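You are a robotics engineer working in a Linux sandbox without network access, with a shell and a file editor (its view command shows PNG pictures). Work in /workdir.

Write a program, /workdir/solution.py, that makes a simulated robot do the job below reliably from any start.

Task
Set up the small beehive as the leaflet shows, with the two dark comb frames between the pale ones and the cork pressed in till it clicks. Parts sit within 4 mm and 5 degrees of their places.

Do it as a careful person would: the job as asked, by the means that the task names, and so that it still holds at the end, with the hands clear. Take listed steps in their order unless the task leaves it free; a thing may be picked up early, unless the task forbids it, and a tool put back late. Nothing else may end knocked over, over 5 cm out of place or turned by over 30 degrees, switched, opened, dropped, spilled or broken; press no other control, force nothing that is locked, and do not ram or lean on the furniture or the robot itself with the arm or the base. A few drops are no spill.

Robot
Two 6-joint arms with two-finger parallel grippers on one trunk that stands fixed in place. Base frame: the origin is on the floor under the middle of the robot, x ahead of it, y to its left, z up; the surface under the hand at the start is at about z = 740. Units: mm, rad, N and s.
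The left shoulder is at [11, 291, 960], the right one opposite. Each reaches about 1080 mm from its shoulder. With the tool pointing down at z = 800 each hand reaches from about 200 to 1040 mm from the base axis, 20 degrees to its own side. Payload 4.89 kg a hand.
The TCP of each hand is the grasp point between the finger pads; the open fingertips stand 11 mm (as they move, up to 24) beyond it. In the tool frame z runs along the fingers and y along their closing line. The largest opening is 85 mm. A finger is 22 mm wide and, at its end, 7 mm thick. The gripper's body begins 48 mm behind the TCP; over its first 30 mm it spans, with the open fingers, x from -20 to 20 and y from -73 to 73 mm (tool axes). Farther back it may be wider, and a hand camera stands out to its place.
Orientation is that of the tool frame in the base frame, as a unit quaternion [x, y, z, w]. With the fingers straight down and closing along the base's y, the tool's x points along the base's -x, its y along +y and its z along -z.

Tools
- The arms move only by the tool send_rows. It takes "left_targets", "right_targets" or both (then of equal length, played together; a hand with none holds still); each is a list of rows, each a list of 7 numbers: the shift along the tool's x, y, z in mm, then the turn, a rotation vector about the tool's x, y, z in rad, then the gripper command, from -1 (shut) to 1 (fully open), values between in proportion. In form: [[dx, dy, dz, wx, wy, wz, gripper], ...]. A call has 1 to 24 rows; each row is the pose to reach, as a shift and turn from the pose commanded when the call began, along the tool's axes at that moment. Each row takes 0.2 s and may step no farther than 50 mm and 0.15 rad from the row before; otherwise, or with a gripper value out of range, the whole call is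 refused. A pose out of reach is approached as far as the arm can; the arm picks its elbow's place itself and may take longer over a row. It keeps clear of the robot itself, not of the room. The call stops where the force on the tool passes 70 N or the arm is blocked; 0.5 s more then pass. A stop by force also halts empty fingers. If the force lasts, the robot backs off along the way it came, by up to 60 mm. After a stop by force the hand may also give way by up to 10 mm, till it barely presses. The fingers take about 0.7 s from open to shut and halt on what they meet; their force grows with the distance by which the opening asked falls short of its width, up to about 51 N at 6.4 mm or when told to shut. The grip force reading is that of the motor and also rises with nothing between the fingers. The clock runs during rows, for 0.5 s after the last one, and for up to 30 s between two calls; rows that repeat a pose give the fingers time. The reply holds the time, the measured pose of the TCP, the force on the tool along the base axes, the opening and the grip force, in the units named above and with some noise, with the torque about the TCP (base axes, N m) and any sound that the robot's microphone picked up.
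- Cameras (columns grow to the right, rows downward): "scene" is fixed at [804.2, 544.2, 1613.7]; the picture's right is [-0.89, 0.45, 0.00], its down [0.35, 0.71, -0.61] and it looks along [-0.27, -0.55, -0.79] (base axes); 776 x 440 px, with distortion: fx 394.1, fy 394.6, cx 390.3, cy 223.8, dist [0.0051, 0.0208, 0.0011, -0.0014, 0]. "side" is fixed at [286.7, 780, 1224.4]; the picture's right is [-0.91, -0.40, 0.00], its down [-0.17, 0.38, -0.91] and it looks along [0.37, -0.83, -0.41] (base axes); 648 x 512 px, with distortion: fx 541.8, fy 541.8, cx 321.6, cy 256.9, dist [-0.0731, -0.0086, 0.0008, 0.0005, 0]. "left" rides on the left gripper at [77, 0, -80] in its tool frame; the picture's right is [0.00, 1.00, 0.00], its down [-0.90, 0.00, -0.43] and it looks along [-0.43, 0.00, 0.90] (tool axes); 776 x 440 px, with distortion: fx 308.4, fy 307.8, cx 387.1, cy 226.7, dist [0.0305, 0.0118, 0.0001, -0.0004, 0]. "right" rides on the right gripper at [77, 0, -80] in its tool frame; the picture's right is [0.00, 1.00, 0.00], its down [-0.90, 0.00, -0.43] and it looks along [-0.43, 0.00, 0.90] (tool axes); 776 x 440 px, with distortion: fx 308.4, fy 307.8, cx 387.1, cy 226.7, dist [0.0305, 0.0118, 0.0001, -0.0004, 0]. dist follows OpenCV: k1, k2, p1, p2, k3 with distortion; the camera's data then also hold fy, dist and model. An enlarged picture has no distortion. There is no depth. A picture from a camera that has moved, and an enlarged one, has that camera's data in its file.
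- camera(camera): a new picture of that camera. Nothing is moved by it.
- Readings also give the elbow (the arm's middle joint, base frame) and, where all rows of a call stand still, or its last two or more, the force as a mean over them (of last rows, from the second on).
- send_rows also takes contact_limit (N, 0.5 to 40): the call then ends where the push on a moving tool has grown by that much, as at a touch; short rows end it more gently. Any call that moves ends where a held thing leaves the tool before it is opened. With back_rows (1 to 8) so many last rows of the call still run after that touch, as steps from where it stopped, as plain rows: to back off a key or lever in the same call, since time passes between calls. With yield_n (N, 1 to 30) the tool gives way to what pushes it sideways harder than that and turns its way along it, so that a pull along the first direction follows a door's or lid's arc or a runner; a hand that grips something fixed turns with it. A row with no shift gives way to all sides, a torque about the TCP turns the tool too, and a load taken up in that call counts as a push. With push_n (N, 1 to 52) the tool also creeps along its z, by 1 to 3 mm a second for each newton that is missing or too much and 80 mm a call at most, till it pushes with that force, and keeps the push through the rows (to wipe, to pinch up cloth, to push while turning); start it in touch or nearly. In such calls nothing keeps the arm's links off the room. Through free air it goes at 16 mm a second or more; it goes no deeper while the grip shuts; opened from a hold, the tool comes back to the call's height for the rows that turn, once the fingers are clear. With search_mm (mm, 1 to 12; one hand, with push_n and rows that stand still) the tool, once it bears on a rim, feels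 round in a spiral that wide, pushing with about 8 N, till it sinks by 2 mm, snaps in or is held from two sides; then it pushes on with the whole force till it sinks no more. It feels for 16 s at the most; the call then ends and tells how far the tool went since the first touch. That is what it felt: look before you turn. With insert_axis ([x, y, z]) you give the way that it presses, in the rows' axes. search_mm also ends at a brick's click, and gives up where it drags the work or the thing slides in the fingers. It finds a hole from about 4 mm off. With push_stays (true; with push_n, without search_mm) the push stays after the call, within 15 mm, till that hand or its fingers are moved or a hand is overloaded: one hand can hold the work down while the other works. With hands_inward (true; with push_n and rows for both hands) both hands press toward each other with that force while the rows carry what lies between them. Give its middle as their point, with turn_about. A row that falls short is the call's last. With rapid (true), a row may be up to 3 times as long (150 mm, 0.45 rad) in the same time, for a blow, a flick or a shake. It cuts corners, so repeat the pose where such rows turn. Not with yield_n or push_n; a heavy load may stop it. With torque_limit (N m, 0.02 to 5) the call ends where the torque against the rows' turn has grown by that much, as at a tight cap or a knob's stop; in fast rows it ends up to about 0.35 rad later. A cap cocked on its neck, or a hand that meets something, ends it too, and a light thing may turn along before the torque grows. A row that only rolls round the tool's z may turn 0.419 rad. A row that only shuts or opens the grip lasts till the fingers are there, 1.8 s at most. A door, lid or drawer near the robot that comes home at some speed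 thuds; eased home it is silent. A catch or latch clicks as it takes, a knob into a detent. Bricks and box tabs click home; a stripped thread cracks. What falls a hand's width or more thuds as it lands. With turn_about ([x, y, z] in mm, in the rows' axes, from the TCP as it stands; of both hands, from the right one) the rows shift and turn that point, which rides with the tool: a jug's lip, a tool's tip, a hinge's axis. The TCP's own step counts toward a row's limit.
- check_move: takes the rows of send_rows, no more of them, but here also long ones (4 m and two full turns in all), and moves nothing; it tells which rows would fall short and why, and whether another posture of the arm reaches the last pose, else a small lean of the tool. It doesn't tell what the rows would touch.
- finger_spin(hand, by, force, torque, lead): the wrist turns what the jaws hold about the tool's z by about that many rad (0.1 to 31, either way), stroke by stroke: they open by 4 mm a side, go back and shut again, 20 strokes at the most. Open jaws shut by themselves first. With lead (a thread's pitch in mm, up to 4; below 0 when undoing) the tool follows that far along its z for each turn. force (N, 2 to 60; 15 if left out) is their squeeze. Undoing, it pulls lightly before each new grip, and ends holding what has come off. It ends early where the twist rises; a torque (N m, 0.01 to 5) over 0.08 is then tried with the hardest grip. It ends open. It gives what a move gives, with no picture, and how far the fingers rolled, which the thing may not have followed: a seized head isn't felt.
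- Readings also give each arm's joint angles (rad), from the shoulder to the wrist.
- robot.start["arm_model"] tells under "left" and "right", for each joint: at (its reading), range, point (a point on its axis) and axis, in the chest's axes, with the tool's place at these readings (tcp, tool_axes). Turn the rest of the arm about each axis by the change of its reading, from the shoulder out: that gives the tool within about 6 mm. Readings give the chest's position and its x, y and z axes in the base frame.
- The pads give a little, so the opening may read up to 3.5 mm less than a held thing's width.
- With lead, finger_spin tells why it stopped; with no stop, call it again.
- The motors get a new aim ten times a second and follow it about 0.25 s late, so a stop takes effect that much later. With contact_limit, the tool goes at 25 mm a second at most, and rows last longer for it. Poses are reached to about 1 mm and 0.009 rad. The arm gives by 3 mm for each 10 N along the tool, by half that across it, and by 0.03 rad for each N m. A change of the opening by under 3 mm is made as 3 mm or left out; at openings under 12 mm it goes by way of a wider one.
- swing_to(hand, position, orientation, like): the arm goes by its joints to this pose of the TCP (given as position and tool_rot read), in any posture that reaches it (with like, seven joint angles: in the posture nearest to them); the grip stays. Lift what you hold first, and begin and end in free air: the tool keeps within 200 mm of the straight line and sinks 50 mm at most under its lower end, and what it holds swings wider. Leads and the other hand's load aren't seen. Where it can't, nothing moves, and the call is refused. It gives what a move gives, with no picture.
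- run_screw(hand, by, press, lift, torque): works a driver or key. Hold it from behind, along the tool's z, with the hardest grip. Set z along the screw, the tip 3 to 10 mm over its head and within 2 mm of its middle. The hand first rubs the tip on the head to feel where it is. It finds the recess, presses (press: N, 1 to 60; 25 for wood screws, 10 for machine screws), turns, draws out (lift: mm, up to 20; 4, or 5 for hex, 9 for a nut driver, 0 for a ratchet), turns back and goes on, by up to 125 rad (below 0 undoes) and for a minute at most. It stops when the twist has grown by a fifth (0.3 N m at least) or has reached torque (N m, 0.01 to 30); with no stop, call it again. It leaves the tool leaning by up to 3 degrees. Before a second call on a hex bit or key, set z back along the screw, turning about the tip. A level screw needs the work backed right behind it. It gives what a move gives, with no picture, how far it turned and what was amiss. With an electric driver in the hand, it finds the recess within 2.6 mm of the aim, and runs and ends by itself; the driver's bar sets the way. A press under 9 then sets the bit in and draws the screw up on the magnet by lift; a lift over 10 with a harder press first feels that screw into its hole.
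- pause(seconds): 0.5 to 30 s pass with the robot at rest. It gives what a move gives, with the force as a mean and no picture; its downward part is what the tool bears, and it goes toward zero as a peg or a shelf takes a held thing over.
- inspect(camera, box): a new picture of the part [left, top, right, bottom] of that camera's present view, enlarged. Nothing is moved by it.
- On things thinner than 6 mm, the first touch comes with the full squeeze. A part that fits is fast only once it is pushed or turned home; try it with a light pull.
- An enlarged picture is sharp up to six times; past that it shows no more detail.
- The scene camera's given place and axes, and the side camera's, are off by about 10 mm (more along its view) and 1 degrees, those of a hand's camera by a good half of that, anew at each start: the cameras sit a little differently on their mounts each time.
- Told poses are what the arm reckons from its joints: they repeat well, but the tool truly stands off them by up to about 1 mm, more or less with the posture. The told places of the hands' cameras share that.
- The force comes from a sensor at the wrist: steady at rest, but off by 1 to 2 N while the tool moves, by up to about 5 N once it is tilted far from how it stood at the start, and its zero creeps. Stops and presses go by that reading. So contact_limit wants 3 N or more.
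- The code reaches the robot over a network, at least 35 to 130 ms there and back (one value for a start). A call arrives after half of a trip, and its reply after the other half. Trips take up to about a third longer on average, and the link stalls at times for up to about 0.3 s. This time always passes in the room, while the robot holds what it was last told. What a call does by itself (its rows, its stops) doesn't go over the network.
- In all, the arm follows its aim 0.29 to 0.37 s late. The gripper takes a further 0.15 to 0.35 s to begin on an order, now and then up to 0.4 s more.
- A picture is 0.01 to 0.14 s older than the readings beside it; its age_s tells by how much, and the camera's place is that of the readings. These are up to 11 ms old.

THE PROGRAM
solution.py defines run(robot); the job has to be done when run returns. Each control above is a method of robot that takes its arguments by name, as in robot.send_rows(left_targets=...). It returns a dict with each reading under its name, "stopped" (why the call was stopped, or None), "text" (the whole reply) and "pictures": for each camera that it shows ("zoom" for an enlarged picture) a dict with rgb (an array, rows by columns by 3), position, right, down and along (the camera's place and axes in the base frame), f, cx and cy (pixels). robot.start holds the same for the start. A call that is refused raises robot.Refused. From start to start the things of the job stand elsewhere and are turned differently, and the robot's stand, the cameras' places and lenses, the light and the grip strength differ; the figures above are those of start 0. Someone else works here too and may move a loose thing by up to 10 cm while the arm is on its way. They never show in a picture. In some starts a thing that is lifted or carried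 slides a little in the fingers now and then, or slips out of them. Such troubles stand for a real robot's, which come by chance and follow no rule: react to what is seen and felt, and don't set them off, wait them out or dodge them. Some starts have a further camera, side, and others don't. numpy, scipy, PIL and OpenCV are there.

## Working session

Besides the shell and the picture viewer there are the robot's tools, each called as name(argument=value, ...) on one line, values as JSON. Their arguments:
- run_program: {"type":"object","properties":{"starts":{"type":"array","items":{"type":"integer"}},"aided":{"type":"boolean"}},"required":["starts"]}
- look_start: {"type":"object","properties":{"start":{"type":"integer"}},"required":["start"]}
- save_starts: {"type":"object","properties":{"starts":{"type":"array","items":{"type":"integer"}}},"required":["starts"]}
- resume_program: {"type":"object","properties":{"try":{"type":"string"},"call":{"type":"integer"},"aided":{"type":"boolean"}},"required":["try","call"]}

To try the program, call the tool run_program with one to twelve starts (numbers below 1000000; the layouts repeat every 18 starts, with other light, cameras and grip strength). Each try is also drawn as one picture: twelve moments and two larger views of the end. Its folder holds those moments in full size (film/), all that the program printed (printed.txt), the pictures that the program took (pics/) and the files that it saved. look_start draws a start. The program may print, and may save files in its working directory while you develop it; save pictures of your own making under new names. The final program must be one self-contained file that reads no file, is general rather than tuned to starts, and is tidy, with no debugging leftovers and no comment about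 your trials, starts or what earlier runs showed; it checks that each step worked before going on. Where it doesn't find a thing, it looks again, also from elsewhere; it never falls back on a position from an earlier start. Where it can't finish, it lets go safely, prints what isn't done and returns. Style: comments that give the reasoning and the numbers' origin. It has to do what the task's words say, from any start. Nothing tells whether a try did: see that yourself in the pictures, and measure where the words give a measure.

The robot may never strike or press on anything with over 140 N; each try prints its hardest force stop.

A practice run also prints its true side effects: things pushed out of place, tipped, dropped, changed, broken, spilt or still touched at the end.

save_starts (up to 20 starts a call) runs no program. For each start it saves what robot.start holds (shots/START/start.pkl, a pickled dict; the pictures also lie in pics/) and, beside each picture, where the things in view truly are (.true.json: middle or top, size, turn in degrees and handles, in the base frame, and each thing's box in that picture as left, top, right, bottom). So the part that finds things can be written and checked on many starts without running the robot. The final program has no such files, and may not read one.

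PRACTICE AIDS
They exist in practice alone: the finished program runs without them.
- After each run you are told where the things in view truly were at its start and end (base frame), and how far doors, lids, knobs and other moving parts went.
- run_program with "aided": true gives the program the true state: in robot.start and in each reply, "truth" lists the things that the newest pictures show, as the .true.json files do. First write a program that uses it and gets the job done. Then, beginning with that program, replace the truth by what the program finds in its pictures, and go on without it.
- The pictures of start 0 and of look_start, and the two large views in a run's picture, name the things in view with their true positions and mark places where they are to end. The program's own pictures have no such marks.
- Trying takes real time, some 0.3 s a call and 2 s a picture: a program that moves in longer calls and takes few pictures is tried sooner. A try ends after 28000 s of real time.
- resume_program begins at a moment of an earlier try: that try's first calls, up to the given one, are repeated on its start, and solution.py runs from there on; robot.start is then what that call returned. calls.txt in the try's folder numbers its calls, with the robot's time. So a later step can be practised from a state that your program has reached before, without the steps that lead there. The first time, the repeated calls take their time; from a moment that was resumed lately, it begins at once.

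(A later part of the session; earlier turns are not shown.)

```bash
cd /workdir && cat src/40_motion* src/50_scene*
```

```text
# ---------------------------------------------------------------------------
# The arms.
# ---------------------------------------------------------------------------

DOWN = turn(y=np.pi)
MIRROR = np.diag([1.0, -1.0, 1.0, 1.0])
# From robot.start['arm_model'], for the left arm; the right one is its mirror image.
SHOULDER = np.array([60.0, 420.0, 0.0])
UPPER_ARM, FOREARM, WRIST_ASIDE, WRIST_LINK, WRIST_TO_TCP = 425.0, 392.0, 134.0, 100.0, 242.0
ROLL_RANGE, WRIST_RADIUS = 3.054, 62.0
# check_move tells that the arm meets the trunk when its elbow folds farther than this.
ELBOW_RANGE = 2.77
FULLY_OPEN = 85.0


class Setback(Exception):
    """A step went otherwise than planned; it is begun again from a fresh look."""


def upright(x, y, z, yaw):
    """The pose of a tool that points down; at yaw 0 its camera looks away from the robot."""
    return shift(x, y, z) @ turn(z=yaw) @ DOWN


def lean_and_yaw(pose):
    """A tool's orientation as a yaw about the vertical, followed by a lean (rotation vector)."""
    axis = np.cross(-UP, pose[:3, 2])
    lean = axis / (norm(axis) + 1e-12) * np.arctan2(norm(axis), -pose[2, 2])
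    return lean, heading(turn(*-lean) @ pose @ DOWN)


def nearest_angle(angle, to):
    return to + (angle - to + np.pi) % (2 * np.pi) - np.pi


class Posture:
    """The elbow-up posture that reaches a pose.

    `spare` is the least angle left to a joint's end or a singularity (below 0: out of reach),
    `yaw` the tool's yaw as the wrist has to wind to it, `wrist` the centres of its housings.
    """

    def __init__(self, arm, pose):
        flip = MIRROR if arm.sign < 0 else np.eye(4)
        tool = flip @ inv(arm.chest) @ pose @ flip
        x, z = tool[:3, 0], tool[:3, 2]
        centre = tool[:3, 3] - WRIST_TO_TCP * z - SHOULDER
        pan = np.arctan2(centre[1], centre[0]) + np.arcsin(min(1, WRIST_ASIDE / norm(centre[:2])))
        normal = np.array([-np.sin(pan), np.cos(pan), 0])
        link = np.cross(z, normal)
        off_singular = np.arcsin(min(1, norm(link)))
        link /= norm(link)
        joints = np.array([centre, centre - WRIST_LINK * link,
                           centre - WRIST_LINK * link + WRIST_ASIDE * normal])
        bend = (norm(joints[2]) ** 2 - UPPER_ARM ** 2 - FOREARM ** 2) / (2 * UPPER_ARM * FOREARM)
        elbow = np.arccos(bend) if abs(bend) < 1 else 1 - abs(bend)
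        self.roll = np.arctan2(np.cross(link, x) @ z, -link @ x)
        self.spare = min(elbow - 0.1, ELBOW_RANGE - elbow, off_singular - 0.2,
                         ROLL_RANGE - abs(self.roll))
        self.yaw = nearest_angle(lean_and_yaw(pose)[1], arm.sign * (self.roll + pan))
        self.wrist = place(arm.chest @ flip, joints + SHOULDER)


class Line:
    """A straight move of the TCP. A wound one turns the way round that the wrist can follow."""

    def __init__(self, arm, start, end, wound=False):
        (lean0, yaw0), (lean1, yaw1) = lean_and_yaw(start), lean_and_yaw(end)
        if wound:
            yaw0, yaw1 = Posture(arm, start).yaw, Posture(arm, end).yaw
        else:
            yaw1 = nearest_angle(yaw1, yaw0)
        self.start = np.r_[start[:3, 3], lean0, yaw0]
        self.change = np.r_[end[:3, 3], lean1, yaw1] - self.start
        # A row may go 50 mm and 0.15 rad.
        angle = norm(self.change[3:6]) + abs(self.change[6])
        self.rows = max(norm(self.change[:3]) / 46, angle / 0.135)

    def at(self, share):
        v = self.start + share * self.change
        return shift(*v[:3]) @ turn(*v[3:6]) @ turn(z=v[6]) @ DOWN


class Arm:
    """One arm with its gripper and camera, and its latest readings."""

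    def __init__(self, robot, side):
        self.robot, self.side, self.sign = robot, side, 1 if side == 'left' else -1
        self.chest = shift(*robot.start['chest position'])
        self.chest[:3, :3] = np.array(robot.start['chest axes']).T
        self.read(robot.start)
        self.aim, self.opening = self.pose, FULLY_OPEN
        self.partner, self.mount = None, np.eye(4)
        self.table, self.view, self.camera, self.heard = None, None, None, ''
        self.held, self.grasp, self.held_width, self.used = None, None, None, None

    def read(self, reply):
        self.pose = shift(*reply[self.side + '_position'])
        self.pose[:3, :3] = Rotation.from_quat(reply[self.side + '_tool_rot']).as_matrix()
        self.width = reply[self.side + '_gripper_width']
        self.force = np.array(reply[self.side + '_ft_force'])
        self.torque = np.array(reply[self.side + '_ft_torque'])

    def send(self, poses, **options):
        """One call. Its rows count from the commanded pose, which isn't told. The joints
        move in steps of 0.1 degrees, so a measured pose lies up to 0.7 mm off the commanded
        one, and `aim` follows the measurements only by a third each time."""
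        back, grip = inv(self.aim), 2 * self.opening / FULLY_OPEN - 1
        rows = [[float(v) for v in (*(back @ p)[:3, 3], *rotvec(back @ p), grip)] for p in poses]
        try:
            reply = self.robot.send_rows(**{self.side + '_targets': rows}, **options)
        except self.robot.Refused as refusal:
            self.aim = self.pose
            raise Setback(f'a move was refused: {refusal}') from None
        self.read(reply)
        self.heard += str(reply.get('heard', ''))
        off = inv(poses[-1]) @ self.pose
        if reply['stopped'] or 'push_n' in options or norm(off[:3, 3]) > 3:
            self.aim = self.pose
        else:
            self.aim = poses[-1] @ motion(np.r_[off[:3, 3], rotvec(off)] / 3)
        if self.held:
            self.held.pose = self.pose @ self.grasp
            if self.width < self.held_width - 5:
                lost, self.held = self.held, None
                raise Setback(f'the {lost.name} slipped out of the fingers')
        return reply

    def move(self, end, wound=False):
        """A straight move through free air, eased in and out so that a held part isn't jerked."""
        line = Line(self, self.aim, end, wound)
        calls = int(line.rows // 20) + 1
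        for call in range(calls):
            steps = np.r_[0.4, np.ones(max(0, int(np.ceil(line.rows / calls - 1.1)))), 0.5, 0.2, 0]
            reply = self.send([line.at((call + s) / calls) for s in steps.cumsum() / steps.sum()])
            if reply['stopped']:
                raise Setback(f'the {self.side} arm was stopped: {reply["stopped"]}')
        if gap(self.pose, end)[0] > 8:
            raise Setback(f'the {self.side} arm fell short')

    def feel(self, end, careful=np.inf, limit=5):
        """Move on until something is touched; tells whether that happened.

        A stop takes effect 0.3 s late, so the first and last `careful` mm go in rows of 1.5 mm,
        which keeps the overshoot to about 7 N.
        """
        line = Line(self, self.aim, end)
        length, marks = max(norm(line.change[:3]), 0.1), [0]
        while marks[-1] < length:
            free = marks[-1] >= careful and length - marks[-1] > careful + 4
            marks.append(min(length, marks[-1] + (5 if free else 1.5)))
        for first in range(1, len(marks), 24):
            poses = [line.at(mark / length) for mark in marks[first:first + 24]]
            if self.send(poses, contact_limit=limit)['stopped']:
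                return True
        return False

    def grip(self, opening):
        """Set the fingers and wait for them; they take up to 0.75 s to begin."""
        self.opening = float(np.clip(opening, 0, FULLY_OPEN))
        self.send([self.aim] * 4)

    def take(self, thing, width):
        self.grip(0)
        # The pads give by up to 3.5 mm.
        if not -4.5 < self.width - width < 1.5:
            raise Setback(f'the grip on the {thing.name} is {self.width:.0f} mm wide')
        self.held, self.grasp, self.held_width = thing, inv(self.pose) @ thing.pose, self.width

    def release(self):
        """Open by 2 mm a side; there is no room for more between the frames."""
        self.held = None
        self.grip(self.width + 4)

    def back_off(self, distance):
        self.move(self.pose @ shift(z=-distance))

    def look(self):
        """A fresh picture; `inspect` gives it without distortion."""
        rows, columns = self.robot.start['pictures'][self.side]['rgb'].shape[:2]
        reply = self.robot.inspect(camera=self.side, box=[0, 0, columns, rows])
        picture = reply['pictures']['zoom']
        if self.table is None:
            self.table = table_colour(picture['rgb'])
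        # What lies within 1 mm of a pad is lost in its shadow.
        hands = [(hand_model(max(0, round(a.width) - 2)), a.pose) for a in (self, self.partner)]
        self.view = View(picture, self.mount, self.table, hands)
        self.camera = inv(self.pose) @ self.view.told
        return self.view

    def foresee(self, pose, opening):
        """The camera's field of view as it would be at a pose; the picture in it is stale."""
        view = copy(self.view)
        view.pose, view.near = pose @ self.camera @ self.mount, [(hand_model(round(opening)), pose)]
        return view


# ---------------------------------------------------------------------------
# The scene: where things are, and how an arm gets about among them.
# ---------------------------------------------------------------------------

class Thing:
    """Something on the table. `rests` are the poses about the origin that it may be found in.
    It is `astray` if it has to be looked for after a setback."""

    def __init__(self, name, model, rests=()):
        self.name, self.rests = name, rests
        self.model, self.usual_model, self.fallen_model = model, model, FALLEN.get(model, model)
        self.surface = surface_points(model.solids)
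        self.pose, self.astray = None, False

    @property
    def middle(self):
        return place(self.pose, self.model.middle)


def levelled(pose):
    """The pose of a thing that stands on the table, without the small tilt of a fit."""
    return shift(*pose[:2, 3], TABLE_Z) @ turn(z=heading(pose))


def over(spot, yaw):
    """The tool's pose that has a spot in the middle of its picture, clear of the fingers."""
    return spot @ upright(0, 0, 190, yaw) @ shift(x=50)


# Places to look from, as (x, y, yaw in degrees) for the left hand; the right one mirrors them.
# From 410 mm up, a strip of 400 x 1000 mm is in view before the fingers, so the first two
# span an arm's half of the table.
LOOKOUTS = ((600, 470, -90), (600, 150, -90), (470, 300, 0), (700, 350, 0), (620, 250, 90),
            (720, 100, 130))
# Here an arm waits for the other, which may have to reach across to all the things on its side.
PARKING = (450, 660, -60)
LOOKOUT_Z = 1150.0
# Steps aside (tool axes) that show a spot from directions some 40 degrees apart.
TRIANGLE = ((0, -130), (110, 0), (0, 130))
# A right fit finds over 80 % of the outline in sight, a wrong one seldom 70 %.
GOOD_FIT = 0.75


class Scene:
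    def __init__(self, robot):
        self.arms = left, right = Arm(robot, 'left'), Arm(robot, 'right')
        left.partner, right.partner = right, left
        self.box = Thing('hive box', BOX, spins())
        self.leaflet = Thing('leaflet', LEAFLET, [shift(z=TABLE_Z) @ turn(z=a * DEG)
                                                  for a in range(-130, -49, 8)])
        self.stand = Thing('stand', STAND, spins(through=180))
        self.rack = Thing('rack', RACK)
        self.things, self.table = [self.box, self.leaflet, self.stand, self.rack], None

    def others(self, thing):
        return [(t.model, t.pose) for t in self.things if t.pose is not None and t is not thing]

    # Finding things

    def search(self, thing, view, guesses=None, freedom=STANDING):
        """The best sound fit of the thing in a picture, away from all that is known already."""
        others, table = self.others(thing), table_top([view])

        def allowed(points):
            free = table.distance(points) < 10
            if thing is self.leaflet:
                return free & (points[:, 0] > self.box.pose[0, 3])
            for model, pose in others:
                local = place(inv(pose), points)
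                if model is not RACK and model is not LEAFLET:
                    free &= ((local < model.low - 5) | (local > model.high + 5))[:, :2].any(1)
            return free

        if guesses is None:
            guesses = [pose for _, pose in colour_search(view, thing.model, thing.rests, allowed)]
        if thing.model in (BOX, GATE):
            # Their outlines look much alike from either end.
            guesses += [about_middle(thing.model, g, turn(z=np.pi)) for g in guesses]
        fits = [Fit([view], thing.model, guess, freedom, others=others) for guess in guesses]
        # The leaflet's foot is a mere strip, which slides along itself unless both ends show.
        cover = 0.7 if thing is self.leaflet else 0.45
        fits = [fit for fit in fits if fit.quality > GOOD_FIT and fit.cover > cover
                and allowed(place(fit.pose, thing.model.middle)[None])[0]]
        return max(fits, key=lambda fit: fit.quality * fit.cover, default=None)

    def finds(self, thing, views, guesses=None):
        """The thing's fits in several pictures, best first."""
        fits = filter(None, (self.search(thing, view, guesses) for view in views))
        return sorted(fits, key=lambda fit: -fit.quality * fit.cover)

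    def locate(self, thing, views):
        """Take the best find in one of the pictures that the others bear out."""
        for find in self.finds(thing, views):
            # From farther than 620 mm, edges are too often lost in the blur.
            middle = place(find.pose, thing.model.middle)
            near = [v for v in views if v is find.edges[0].view or norm(v.eye - middle) < 620]
            fit = Fit(near, thing.model, find.pose, STANDING, None, self.others(thing), 6)
            if fit.quality > GOOD_FIT - 0.15:
                thing.pose = fit.pose
                return True
        return False

    def locate_anyhow(self, thing, views):
        """Find a thing in any attitude: roughly in these pictures, then from close by."""
        others = self.others(thing)
        fit = fit_anyhow(views, thing.fallen_model, others, self.table)
        if fit and fit.quality > 0.35:
            middle = place(fit.pose, thing.model.middle)
            close = list(islice(self.circle(shift(*middle)), 3))
            fit = fit_anyhow(close or views, thing.fallen_model, others, self.table)
            # Among other things and in their shade, a right fit may find only half its outline.
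            if fit and fit.quality > 0.5 and fit.cover > 0.3:
                thing.model, thing.pose = thing.fallen_model, fit.pose
        return thing.pose is not None

    def refit(self, thing, view, freedom=STANDING, about=None, reaches=(6, 10, 24)):
        """Update a known pose from a picture; tells whether the thing was seen.

        Under half its outline, right where it was, is enough to confirm it: an edge is easily
        lost against a like colour. A far reach can land on a neighbour's edge, so it is tried
        only in doubt, and has to do clearly better.
        """
        def fit(sigma, reach):
            found = Fit([view], thing.model, thing.pose, sigma, about, self.others(thing), reach)
            return found.quality * (found.support >= 20), found.pose

        quality, pose = fit(np.minimum(freedom, NEARBY), 4)
        for reach in reaches:
            if quality < 0.92:
                farther = fit(freedom, reach)
                if farther[0] > max(0.55, quality + (0.04 if farther[0] > GOOD_FIT else 0.2)):
                    quality, pose = farther
        if quality > 0.45:
            thing.pose = pose
        return quality > 0.45

    def lookout(self, arm, spot):
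        x, y, yaw = spot
        return upright(x, arm.sign * y, LOOKOUT_Z, arm.sign * yaw * DEG)

    def look_from(self, arm, poses):
        """Pictures from one pose after the other, for as long as the caller wants more."""
        for pose in poses:
            if self.rate(arm, [pose], FULLY_OPEN) > -np.inf and not arm.held:
                arm.opening = FULLY_OPEN
                self.go(arm, pose)
                yield arm.look()

    def look_around(self, arms):
        for spot, arm in product(LOOKOUTS, arms):
            yield from self.look_from(arm, [self.lookout(arm, spot)])

    def hover(self, spot, yaws):
        """Bring one hand after the other over a spot (a level pose), the handiest first, and look."""
        options = [(arm, [over(spot, yaw)]) for arm, yaw in product(self.arms, yaws)]
        for arm, poses in sorted(options, key=lambda option: -self.rate(*option, FULLY_OPEN)):
            yield from ((arm, view) for view in self.look_from(arm, poses))

    def circle(self, spot):
        """Three pictures of a spot, from far enough apart to tell depth. More come from behind."""
        def merit(option):
            arm, poses = option
            eyes = [(pose @ arm.camera)[:3, 3] for pose in poses]
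            hidden = [any(model.hides(place(inv(at), spot[None, :3, 3]), place(inv(at), eye))[0]
                          for model, at in self.others(None)) for eye in eyes]
            return self.rate(arm, poses, FULLY_OPEN) - sum(hidden)

        options = [(arm, [over(spot, yaw) @ shift(*aside) for aside in TRIANGLE])
                   for arm, yaw in product(self.arms, np.arange(8) * np.pi / 4) if not arm.held]
        options.sort(key=merit, reverse=True)
        yield from self.look_from(*options[0])
        yield from self.look_from(*next(
            option for option in options if gap(option[1][1], options[0][1][1])[1] > 2))

    def calibrate(self, arm, far_view):
        """Find how the arm's camera truly sits, from pictures of the box.

        The wrist rolls through half a turn between three close pictures, so a wrong mount would
        show the box in three places. Two of them face the long walls, which tells the entrance
        side. The far picture adds the camera's turn about the tool's axis.
        """
        box = levelled(self.box.pose)
        poses = [over(box @ shift(z=RIM_Z), a * np.pi / 2) for a in range(4)]
        middle = min((0, 2), key=lambda a: abs(Posture(arm, poses[a]).roll))
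        views = []
        for pose in sorted([poses[middle - 1], poses[middle], poses[middle + 1]],
                           key=lambda pose: Posture(arm, pose).roll):
            # Half a turn may end just past the wrist's stop.
            excess = max(0, abs(Posture(arm, pose).roll) - ROLL_RANGE + 0.25)
            self.go(arm, pose @ turn(z=arm.sign * np.sign(Posture(arm, pose).roll) * excess))
            views.append(arm.look())

        def white_found(fits):
            return sum(e.colours.tolist().count('white') for fit in fits for e in fit.edges)

        fits = max(([Fit([view], BOX, box @ turn(z=twist), FREE, reach=24) for view in views]
                    for twist in (0, np.pi)), key=white_found)
        if min(fit.quality for fit in fits) < 0.6:
            raise Setback('the box was not where it had been seen')
        box = levelled(fits[1].pose)
        far = Fit([far_view], BOX, box, FREE, reach=16)
        edges = [fit.edges[0] for fit in fits + [far] if fit.quality > 0.6]

        def misfit(x):
            return np.concatenate([e.misfit(box @ motion(x[6:]), e.view.told @ motion(x[:6]))
                                   for e in edges])

        # The mount is told to about 6 mm, 10 mm along its view, and 0.6 degrees.
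        x, sigma = np.zeros(12), np.r_[6, 6, 10, [0.012] * 3, 50, 50, 0.3, 0.002, 0.002, 0.5]
        for scale in (8, 2, 0.6):
            x = solve(misfit, x, sigma, scale)
        if np.percentile(abs(misfit(x)), 80) > 0.8:
            raise Setback('the pictures of the box disagree')
        arm.mount, self.box.pose = motion(x[:6]), box @ motion(x[6:])
        return views

    # Getting about

    def clearance(self, arm, pose, opening, ignore=()):
        """The least distance from the wrist, the hand and what it holds to the things and to
        the other hand, up to 40 mm. Either arm may be in `ignore`, like a thing."""
        points, wrist = place(pose, hand_points(round(opening))), Posture(arm, pose).wrist
        least = min(40, wrist[:, 2].min() - WRIST_RADIUS - TABLE_Z)
        if arm.held and arm.held not in ignore:
            held = place(pose @ arm.grasp, arm.held.surface)
            points, least = np.vstack([points, held]), min(least, held[:, 2].min() - TABLE_Z)
        obstacles = [(t.model, t.pose) for t in self.things
                     if t.pose is not None and t is not arm.held and t not in ignore]
        if arm.partner not in ignore:
            obstacles.append((whole_hand(round(arm.partner.width)), arm.partner.pose))
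        for model, at in obstacles:
            back = inv(at)
            local = place(back, points)
            local = local[((local > model.low - least) & (local < model.high + least)).all(1)]
            least = min(least, model.distance(local).min(initial=least),
                        model.distance(place(back, wrist)).min() - WRIST_RADIUS)
        return least

    def rate(self, arm, poses, opening=None, ignore=()):
        """How well an arm suits these poses: 0.35 rad to its limits are plenty, and so are 15 mm
        round the hand, if its `opening` is given; beyond that, less winding and reaching is better."""
        postures = [Posture(arm, pose) for pose in poses]
        spare, clear = min(p.spare for p in postures), 15
        if spare < 0.08:
            return -np.inf
        for pose in poses if opening is not None else ():
            clear = min(clear, self.clearance(arm, pose, opening, [arm.partner, *ignore]))
            if clear < 1:
                return -np.inf
        effort = sum(abs(p.roll) + p.wrist[0, 1] * -arm.sign / 200 for p in postures) / len(poses)
        return min(spare / 0.35, 1) + np.log(clear / 15) / 2 - 0.1 * effort

    def route_clearance(self, arm, stops, enough):
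        """The least clearance along a route; it ends early at one that isn't `enough`."""
        least = 40.0
        for start, end in zip([arm.pose] + stops, stops):
            line = Line(arm, start, end, wound=True)
            for share in np.linspace(0, 1, int(line.rows * 1.5) + 2)[1:]:
                pose = line.at(share)
                if Posture(arm, pose).spare < 0:
                    return -np.inf
                least = min(least, self.clearance(arm, pose, arm.opening))
                if least <= enough:
                    return least
        return least

    def go(self, arm, end, alone=True):
        """Move to a pose by the most direct route that keeps 30 mm from all things, or as much
        as its ends do. The other arm is parked first, unless the two work together."""
        if alone:
            self.park(arm.partner)
        wanted = min(32, *(self.clearance(arm, p, arm.opening) for p in (arm.pose, end))) - 2
        routes = [[end]]
        for inward, z in product((0, 80, 200), (900, 950, 1000, 1050, 1110, 1180)):
            over = [shift(-inward * (p[0, 3] > 600), 0, max(0, z - p[2, 3])) @ p
                    for p in (arm.pose, end)]
            routes.append(over + [end])
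        best, clearest = None, min(2, wanted)
        for route in routes:
            clear = self.route_clearance(arm, route, clearest)
            if clear > clearest:
                best, clearest = route, clear
            if clear >= wanted:
                best = route
                break
        if best is None:
            raise Setback(f'no clear way for the {arm.side} arm')
        for stop in best:
            if gap(arm.pose, stop)[0] > 2 or gap(arm.pose, stop)[1] > DEG:
                arm.move(stop, wound=True)

    def park(self, arm):
        if gap(arm.pose, self.lookout(arm, PARKING))[0] > 10:
            self.go(arm, self.lookout(arm, PARKING), alone=False)
```

```bash
cd /workdir && cat src/55_parts*; cat dev/hooks.py dev/drops.py dev/build.sh dev/resume.sh dev/sum.sh
```

```text
# ---------------------------------------------------------------------------
# The parts: how each is gripped, and where it goes.
# ---------------------------------------------------------------------------

X, Y, Z = np.eye(3)


class Grip:
    """A way to hold a part where it is `width` wide: the tool's pose in the part's frame. The
    fingers come with `room` mm on each side; `drawback` counts against it when one is chosen."""

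    def __init__(self, pose, width, room, drawback):
        self.pose, self.width, self.opening, self.drawback = pose, width, width + 2 * room, drawback


def pinches(spots, width, way, across, depths=(0,), swings=(0,), cants=(0,), rooms=(9,)):
    """The grips that come along `way` and close along `across`, with the camera on either side.

    They are swung about the closing line and canted against it (degrees), and the fingertips
    end one of `depths` beyond one of `spots`. In each list, the first is liked best.
    """
    attitude, grips = np.eye(4), []
    attitude[:3, :3] = np.array([np.cross(across, way), across, way]).T
    for spot, depth, swing, cant, room, roll in product(spots, depths, swings, cants, rooms, (0, np.pi)):
        pose = (shift(*spot) @ attitude @ turn(y=swing * DEG) @ turn(x=cant * DEG) @ turn(z=roll)
                @ shift(z=depth - fingertips(width)))
        amiss = norm(np.subtract(spot, spots[0])) / 4 + depths[0] - depth + 2 * abs(cant) + rooms[0] - room
        grips.append(Grip(pose, width, room, amiss / 40))
    return grips


def both_ways(*values):
    return [0] + [side * value for value in values for side in (1, -1)]


def all_round(step):
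    """Closing lines across a round part."""
    return [np.array([np.cos(a), np.sin(a), 0]) for a in np.arange(0, 180, step) * DEG]


class Part(Thing):
    """A thing to be built in, at one of its `seats` (box frame), which are alike but for a turn.

    It is put in with one of `grips`, or with one of `odd_grips` if it has fallen or stands in
    a corner. `first_grips` only serve to pick it up and pass it to the other hand.
    It is lined up at each of `checks`, heights above the seat that lie a few mm over an edge on
    which it could catch, and is carried to `entry` (box axes) from the first of them.
    The fingertips go no lower than `finger_floor` (box frame).
    """

    def __init__(self, name, model, rests, seat, checks, grips, odd_grips, first_grips=(),
                 turns=2, entry=(0, 0, 30), finger_floor=0.0):
        super().__init__(name, model, rests)
        self.grips, self.odd_grips, self.first_grips = grips, odd_grips, first_grips
        self.checks, self.finger_floor = checks, finger_floor
        self.entry = shift(*entry) @ shift(z=checks[0])
        self.seats = [seat @ turn(z=2 * np.pi * k / turns) for k in range(turns)]
        self.seat, self.home, self.done = None, None, False

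    def admits(self, grip):
        """Whether the open hand keeps clear of the part itself."""
        hand, points = whole_hand(round(grip.opening)), hand_points(round(grip.opening))
        return min(self.model.distance(place(grip.pose, points)).min(),
                   hand.distance(place(inv(grip.pose), self.surface)).min()) > 1


def frame_part(name, model, notch_x):
    # The grip is 18 mm deep, as a part may slide in it; deeper, the fingers get too thick for
    # the 14 mm between two frames. Only 7 mm lie between the first notch's frame and the liner:
    # that frame is let go when the fingertips are 1 mm over the liner, and sinks the last bit.
    by_bar = pinches([(0, 0, 74)], 22, -Z, X)
    askew = pinches([(0, y, 86) for y in both_ways(20)], 22, -Z, X, (10, 4), both_ways(20), rooms=(9, 2))
    # Lying flat, it offers only the ends of its bar; on edge, whichever side is up.
    first = []
    for side, face in product((-1, 1), repeat=2):
        first += pinches([(0, side * y, 86) for y in (72, 76)], 12, face * X, Z, (7, 2),
                         both_ways(20, 40), both_ways(10), (9, 3))
    for side in (-1, 1):
        first += pinches([(0, side * 60, 86)], 22, -side * Y, X, (8,), both_ways(30, 50), rooms=(9, 3))
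        first += pinches([(0, side * 52, z) for z in (40, 10)], 16, -side * Y, X, (10,),
                         both_ways(25, 50), rooms=(9, 3))
    first += pinches([(0, y, 7) for y in both_ways(35)], 16, Z, X, (10,), both_ways(35, 55), rooms=(9, 3))
    seat_z = NOTCH_Z - 80
    return Part(name, model, spins(shift(z=RACK_HANG_Z), 180, 10), shift(notch_x, 0, seat_z),
                (RIM_Z - seat_z + 8, RIM_Z - NOTCH_Z + 3), by_bar, askew, first,
                finger_floor=LEDGE_Z + 1 if notch_x == NOTCH_X[0] else 0)


def feeder_part():
    # Lying on its side, its bar can just be reached through the mouth, by a hand that leans far.
    slanting = pinches([(0, 0, 100)], 12, -Z, Y, (18, 15, 12), both_ways(15, 30, 45))
    outside = pinches([(0, 0, 10)], 42, Z, X, (12,), both_ways(35, 55))
    for side in (-1, 1):
        outside += pinches([(0, side * 53, z) for z in (50, 20)], 43, -side * Y, X, (12,),
                           both_ways(25, 50), rooms=(9, 3))
    return Part('feeder', FEEDER, spins(through=180), shift(BAY_X, 0, FLOOR_Z),
                (RIM_Z - FLOOR_Z + 10, LEDGE_Z - FLOOR_Z + 3),
                pinches([(0, 0, 76)], 12, -Z, Y), slanting, outside)


def gate_part():
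    # The hand leans away from the wall. Its camera sees the guides only from the knob's side.
    by_knob = pinches([(0, -17, 69)], 22, -Z, X, swings=(12,))
    by_knob[0].drawback = 1
    knob_up = pinches([(0, -19, 78)], 22, -Z, X, (7, 4), (30, 45, 60), both_ways(8), (9, 3))
    # It mostly lies on its knob, 74.5 degrees from upright. Then only its back can be got at, and
    # that has to go against the box: one hand picks it up by the edges, the other takes the knob.
    first = pinches([(0, -2, z) for z in (38, 30, 46)], 40, -Z, X, (9, 6),
                    np.arange(-48.5, -310, -13), both_ways(3, 8), (9, 3))
    for side in (-1, 1):
        first += pinches([(side * 10, -2, 35)], 4, -side * X, Y, (6,), both_ways(25, 50), rooms=(9, 4))
    return Part('gate', GATE, spins(shift(y=42, z=3.5) @ turn(x=74.5 * DEG)),
                shift(GUIDES_X, WALL_Y - 0.3, FLOOR_Z), (GUIDES_TOP_Z - FLOOR_Z + 4,),
                by_knob, knob_up, first, turns=1, entry=(0, -20, 15))


def board_part():
    # Gripped along its length, the board lets the camera look past its edge at the rim.
    by_collar = pinches([(0, 0, 9.5)], 44, -Z, X)
    askew = [grip for across in all_round(30)
             for grip in pinches([(0, 0, 17)], 44, -Z, across, (7, 3), both_ways(20), rooms=(9, 3))]
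    by_edge = [grip for inward, far in ((X, 94), (-X, 94), (Y, 62), (-Y, 62))
               for grip in pinches([4 * Z - far * inward], 8, inward, Z, (15, 8), both_ways(25, 50))]
    return Part('crown board', BOARD, spins(through=180), shift(z=LEDGE_Z), (RIM_Z - LEDGE_Z + 4,),
                by_collar, askew, by_edge)


def cork_part():
    by_head = [grip for across in all_round(45) for grip in pinches([(0, 0, 8)], 34, -Z, across)]
    slanting = [grip for across in all_round(15)
                for grip in pinches([(0, 0, 19)], 34, -Z, across, (6,), both_ways(35, 50), rooms=(9, 3))]
    by_shank = [grip for across in all_round(30)
                for grip in pinches([(0, 0, 3)], 26, Z, across, (2,), both_ways(35), rooms=(9, 3))]
    return Part('cork', CORK, spins(through=1), shift(z=LEDGE_Z + 12), (16,),
                by_head, slanting, by_shank, turns=8, finger_floor=LEDGE_Z + 24 + 1)


def roof_part():
    askew = pinches([(x, 0, 82) for x in both_ways(25)], 18, -Z, Y, (10, 6), both_ways(25, 45))
    return Part('roof', ROOF, spins(through=180), shift(z=108), (RIM_Z - 108 + 6,),
                pinches([(0, 0, 70)], 18, -Z, Y), askew)


def parts():
    """The parts in the leaflet's order."""
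    return [frame_part('first pale frame', PALE_FRAME, NOTCH_X[0]),
            frame_part('second pale frame', PALE_FRAME, NOTCH_X[3]),
            frame_part('first dark frame', DARK_FRAME, NOTCH_X[1]),
            frame_part('second dark frame', DARK_FRAME, NOTCH_X[2]),
            feeder_part(), gate_part(), board_part(), cork_part(), roof_part()]



# ===== DEV HOOKS =====
import time as _t, pickle as _p, os as _os, base64 as _b64, zlib as _z
np.set_printoptions(precision=2,suppress=True,linewidth=200)
class DEV: n=0; truth={}; views=[]; t=0; calls=0; job=None; quiet=False; t0=_t.time()
import builtins as _bi, sys as _sys
_LOG=open('log.txt','w') if _os.path.basename(_os.getcwd())!='workdir' else _sys.stdout
def print(*a,**k):
    _bi.print(*a,**{**k,'file':_LOG}); _LOG.flush()
def _ps(T):
    w=rotvec(T@turn(z=-heading(T)))/DEG
    return f'({T[0,3]:.1f},{T[1,3]:.1f},{T[2,3]:.1f} h{heading(T)/DEG:.1f} t{w[0]:.1f},{w[1]:.1f})'
def _flush():
    for v in DEV.views:
        im=v.rgb.copy()
        for f,m in v.fits[-3:] if len(v.fits)<8 else [a for a in v.fits if a[0].quality>GOOD_FIT and a[0].cover>.45]:
            idx,_=m.visible(place(inv(f.pose),v.eye))
            for u in v.project(place(f.pose,m.points[idx])):
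                if abs(u).max()<5000: cv2.circle(im,(int(round(u[0])),int(round(u[1]))),0,(255,0,255),-1)
            for e in f.edges:
                if e.view is v:
                    for u,r in zip(e.pixels,e.misfit(f.pose)): cv2.circle(im,(int(round(u[0])),int(round(u[1]))),1,(0,255,0) if abs(r)<1.2 else (255,0,0),-1)
        if len(v.fits)!=v.drawn: cv2.imwrite(f'v{v.n:03d}.jpg',im[...,::-1],[1,88]); v.drawn=len(v.fits)
    DEV.views=DEV.views[-12:]
_vi=View.__init__
def _vinit(self,picture,mount,table,near=()):
    _vi(self,picture,mount,table,near); self.rgb=picture['rgb']; self.n=DEV.n; DEV.n+=1; self.fits=[]; self.drawn=-1
    _flush(); DEV.views.append(self)
    J=DEV.job
    _p.dump(dict(pic={k:(cv2.imencode('.png',x)[1] if k=='rgb' else x) for k,x in picture.items()},mount=mount,table=table,
        hands=[(a.side,a.pose,a.width) for a in J.arms],poses={t.name:t.pose for t in J.things},truth=list(DEV.truth.get('now',[])),call=DEV.calls),open(f'v{self.n:03d}.pkl','wb'))
View.__init__=_vinit
_fi=Fit.__init__
def _finit(self,views,model,guess,*a,**k):
    _fi(self,views,model,guess,*a,**k)
    for v in views: v.fits.append((self,model))
    if not DEV.quiet:
        name=([n for n,m in globals().items() if m is model]+['FALLEN'])[0]; d=gap(guess,self.pose)
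        print(f'     v{views[-1].n} {name} q{self.quality:.2f} n{self.support} c{self.cover:.2f} moved {d[0]:.1f}mm {d[1]/DEG:.1f}deg {_ps(self.pose)}')
Fit.__init__=_finit
def _wrap(cls,name,after=None,quiet=False,show=True):
    if not hasattr(cls,name): return
    f=getattr(cls,name)
    def g(self,*a,**k):
        if show: print(f'[{DEV.calls} t{DEV.t:.0f}] {name}',*[getattr(x,'name',getattr(x,'side',_ps(x) if getattr(x,'shape',0)==(4,4) else f'v{x.n}' if isinstance(x,View) else np.round(x,1) if isinstance(x,(float,int,tuple)) and not(isinstance(x,tuple) and x and not np.isscalar(x[0])) else '')) for x in a])
        q=DEV.quiet; DEV.quiet=q or quiet
        try: r=f(self,*a,**k)
        finally: DEV.quiet=q
        if after: after(self,r,*a)
        return r
    setattr(cls,name,g)
def _found(self,r,thing,view,*a):
    if r: print(f'     search {thing.name} v{view.n} q{r.quality:.2f} n{r.support} c{r.cover:.2f} {_ps(r.pose)} mid {place(r.pose,thing.model.middle)}')
_wrap(Scene,'search',_found,True,False)
_wrap(Scene,'locate',lambda s,r,t,*a:print('  locate',t.name,r,r and t.middle),show=False)
_wrap(Scene,'calibrate',lambda s,r,arm,*a:print('   mount',arm.mount[:3,3],rotvec(arm.mount)/DEG,'box',_ps(s.box.pose)))
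def _held(s,r,arm,*a):
    print('     grasp',arm.grasp[:3,3],'axis tilt',arm.grasp[:2,2]/DEG,'width',arm.width,end='')
    p=arm.held
    if p.seat is not None:
        e=inv(s.box.pose@p.seat)@p.pose; print('  vs seat',e[:3,3],rotvec(e)/DEG,end='')
    print()
_wrap(Job,'see_held',_held,show=False)
for _n in 'fetch close_in put_in bring line_up hand_over press_cork recover find_again check_seated lower find_rack put_back locate_anyhow make_room'.split(): _wrap(Job,_n)
_wrap(Scene,'go')
_wrap(Job,'lower',lambda s,r,arm,*a:print('   lowered',arm.held.name,round(s.height(arm.held),1)),show=False)
_wrap(Job,'read_rack',quiet=True)
_wrap(Job,'plan',lambda s,r,p:print('   plan',p.name,r and (r[0].side,'plain' if r[1] in p.grips else 'odd' if r[1] in p.odd_grips else 'first',_ps(r[1].pose),r[1].width,r[1].opening,round(r[1].drawback,2),'lean',round(np.arccos(-(p.pose@r[1].pose)[2,2].clip(-1,1))/DEG),'room',round(s.room(p,r),1))),show=False)
_fa=fit_anyhow
def fit_anyhow(views,model,known,table):
    q=DEV.quiet; DEV.quiet=True
    try: f=_fa(views,model,known,table)
    finally: DEV.quiet=q
    for v in views: v.fits=[(f,model)] if f else []
    if f:
        mid=place(f.pose,model.middle); tr=min(DEV.truth.get('now',[]),key=lambda t:norm(t['centre']-mid),default=None)
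        print('   ANYHOW',[v.n for v in views],f'q{f.quality:.2f} c{f.cover:.2f}',mid,'tilt',round(np.arccos(f.pose[2,2].clip(-1,1))/DEG),tr and (tr['name'],mid-tr['centre'],tr.get('tilt')))
    else: print('   ANYHOW none')
    return f
class _Spy:
    def __init__(s,r): s._r=r; s.start=r.start; s.Refused=r.Refused
    def __getattr__(s,name):
        f=getattr(s._r,name)
        def g(**k):
            DEV.calls+=1
            r=f(**k)
            if 'truth' in r: DEV.truth['now']=r['truth']
            if 'time' in r: DEV.t=r['time']
            side='left' if 'left_targets' in k else 'right'
            snd=[l for l in r['text'].split('\n') if 'sound' in l.lower() or 'hear' in l.lower()]
            if name=='send_rows' and (r['stopped'] or snd or len(k)>1):
                print(f'     #{DEV.calls}',side,{a:b for a,b in k.items() if 'targets' not in a},'rows',len(k[side+'_targets']),'asked',np.array(k[side+'_targets'][-1][:3]),'at',r[side+'_position'],'F',r[side+'_ft_force'],'T',r[side+'_ft_torque'],'w',r[side+'_gripper_width'],'STOP' if r['stopped'] else '',r['stopped'] or '',snd or '')
            return r
        return g
def _state(J):
    return dict(table=J.table and J.table.corners,fallen=[t.name for t in J.things if t.model is not t.usual_model],things={t.name:{k:v for k,v in vars(t).items() if k in('pose','seat','done','home')} for t in J.things},
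      arms=[dict(opening=a.opening,mount=a.mount,table=a.table,held=a.held and a.held.name,grasp=a.grasp,held_width=a.held_width,used=(a.held.grips+a.held.odd_grips+list(a.held.first_grips)).index(a.used) if a.held and a.used else None) for a in J.arms])
def _save(J):
    _p.dump(_state(J),open(f'state{DEV.calls:03d}.pkl','wb'))
_ji=Job.__init__
def _jinit(self,robot):
    _ji(self,robot); DEV.job=self
Job.__init__=_jinit
def _load(J,S):
    J.table=Solid(S['table']) if S.get('table') is not None else block((330,1100),700,2000)
    for t in J.things: t.model=t.fallen_model if t.name in S.get('fallen',()) else t.usual_model
    for t in J.things: vars(t).update(S['things'][t.name])
    for a,d in zip(J.arms,S['arms']):
        vars(a).update(d); a.held=next((t for t in J.things if t.name==d['held']),None)
        a.used=(a.held.grips+a.held.odd_grips+list(a.held.first_grips))[d['used']] if a.held else None
for _n in ('fetch','put_in','hand_over'):
    if hasattr(Job,_n):
        def _mk(f):
            def g(self,*a,**k): _save(self); return f(self,*a,**k)
            return g
        setattr(Job,_n,_mk(getattr(Job,_n)))
_run=run
def go_on(job):
    for part in job.parts:
        if not part.done and not persist(lambda again: job.build_in(part, again)): break
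    persist(lambda again: job.leave()); print('MISSING',[p.name for p in job.parts if not p.done])
def run(robot):
    try: (dev_run if 'dev_run' in globals() else _run)(_Spy(robot))
    except Exception:
        import traceback; traceback.print_exc(file=_LOG); _bi.print('CRASH',repr(_sys.exc_info()[1]))
    _flush(); _LOG.flush(); _bi.print('END calls',DEV.calls,'pics',DEV.n,'sim',DEV.t,'real',round(_t.time()-DEV.t0),'cpu',round(_t.process_time()),'missing',[p.name for p in DEV.job.parts if not p.done])
class DROP: left=None; rng=None
_mv=Arm.move
def _move(self,end,wound=False):
    if self.held and DROP.left is not None and not self.partner.held and self.held is DROP.part:
        d=gap(self.aim,end)[0]
        if d>DROP.left:
            line=Line(self,self.aim,end,wound); n=min(22,int(line.rows)+2); k=max(1,int(n*DROP.left/d)); back=inv(self.aim)
            ps=[line.at(min(1,(i+1)/max(n,line.rows))) for i in range(min(n,k+2))]
            rows=[[float(v) for v in (*(back@p)[:3,3],*rotvec(back@p),-1 if i<k else 2*(self.width+16)/85-1)] for i,p in enumerate(ps)]
            rows+=[rows[-1][:6]+[2*(self.width+16)/85-1]]*2
            r=self.robot.send_rows(**{self.side+'_targets':rows[:24]}); self.read(r); self.aim=self.pose
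            self.held.pose=self.pose@self.grasp; p=self.held; self.held=None; DROP.left=None; self.opening=self.width
            raise Setback(f'TEST DROP {p.name} at {p.middle.round()}')
        DROP.left-=d
    _mv(self,end,wound)
Arm.move=_move
def dev_run(robot):
    J=Job(robot); persist(lambda a:J.survey())
    rng=np.random.default_rng(int(abs(J.box.pose[0,3]*1000)))
    for part in J.parts:
        far=norm((part.middle-J.box.middle)[:2])
        DROP.part,DROP.left=part,130+rng.uniform(0.1,1.0)*far
        if not persist(lambda again: J.build_in(part,again)):
            print('FAILED',part.name); part.astray=False
            for a in J.arms:
                if a.held: a.release()
        DROP.left=None
    persist(lambda a:J.leave())
#!/bin/bash
# usage: build.sh [final | extra.py ...]
cd /workdir
if [ "$1" = final ]; then cat src/*.py > solution.py; else cat src/*.py dev/hooks.py "$@" > solution.py; fi
python3 -c "import ast;ast.parse(open('solution.py').read())"; wc -l solution.py
#!/bin/bash
# usage: resume.sh RUN:START CALL [body]  -> builds solution.py that goes on from that state
cd /workdir
python3 - "$@" <<'P'
import sys,glob,base64,pickle,zlib
r,s=sys.argv[1].split(':'); d=glob.glob(f'/workdir/runs/{int(r):03d}_start{s}')[0]
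b=base64.b64encode(zlib.compress(open(f'{d}/state{int(sys.argv[2]):03d}.pkl','rb').read())).decode()
body=sys.argv[3] if len(sys.argv)>3 else 'go_on(J)'
open('/workdir/dev/_res.py','w').write(f'''
def dev_run(robot):
    robot.start={{'chest position':[0,0,960],'chest axes':np.eye(3),**robot.start}}
    robot.start['pictures']={{s:{{'rgb':np.zeros((440,776,3))}} for s in ('left','right')}}
    DEV.calls={int(sys.argv[2])}
    J=Job(robot); _load(J,_p.loads(_z.decompress(_b64.b64decode('{b}')))); [a.look() for a in J.arms]
    {body}
''')
print(d.split('/')[-1])
P
dev/build.sh dev/_res.py
#!/bin/bash
for d in /workdir/runs/$(printf %03d $1)_start${2:-*}; do echo "== $(basename $d)"; grep -h "^Setback\|ANYHOW\|FAILED\|Error\|plan .*\(odd\|first',\|None\)\|SEATED" $d/log.txt | grep -v "${3:-zzzz}" | sed 's/np.float64//g; s/array//g' | cut -c1-${W:-170}; done
```

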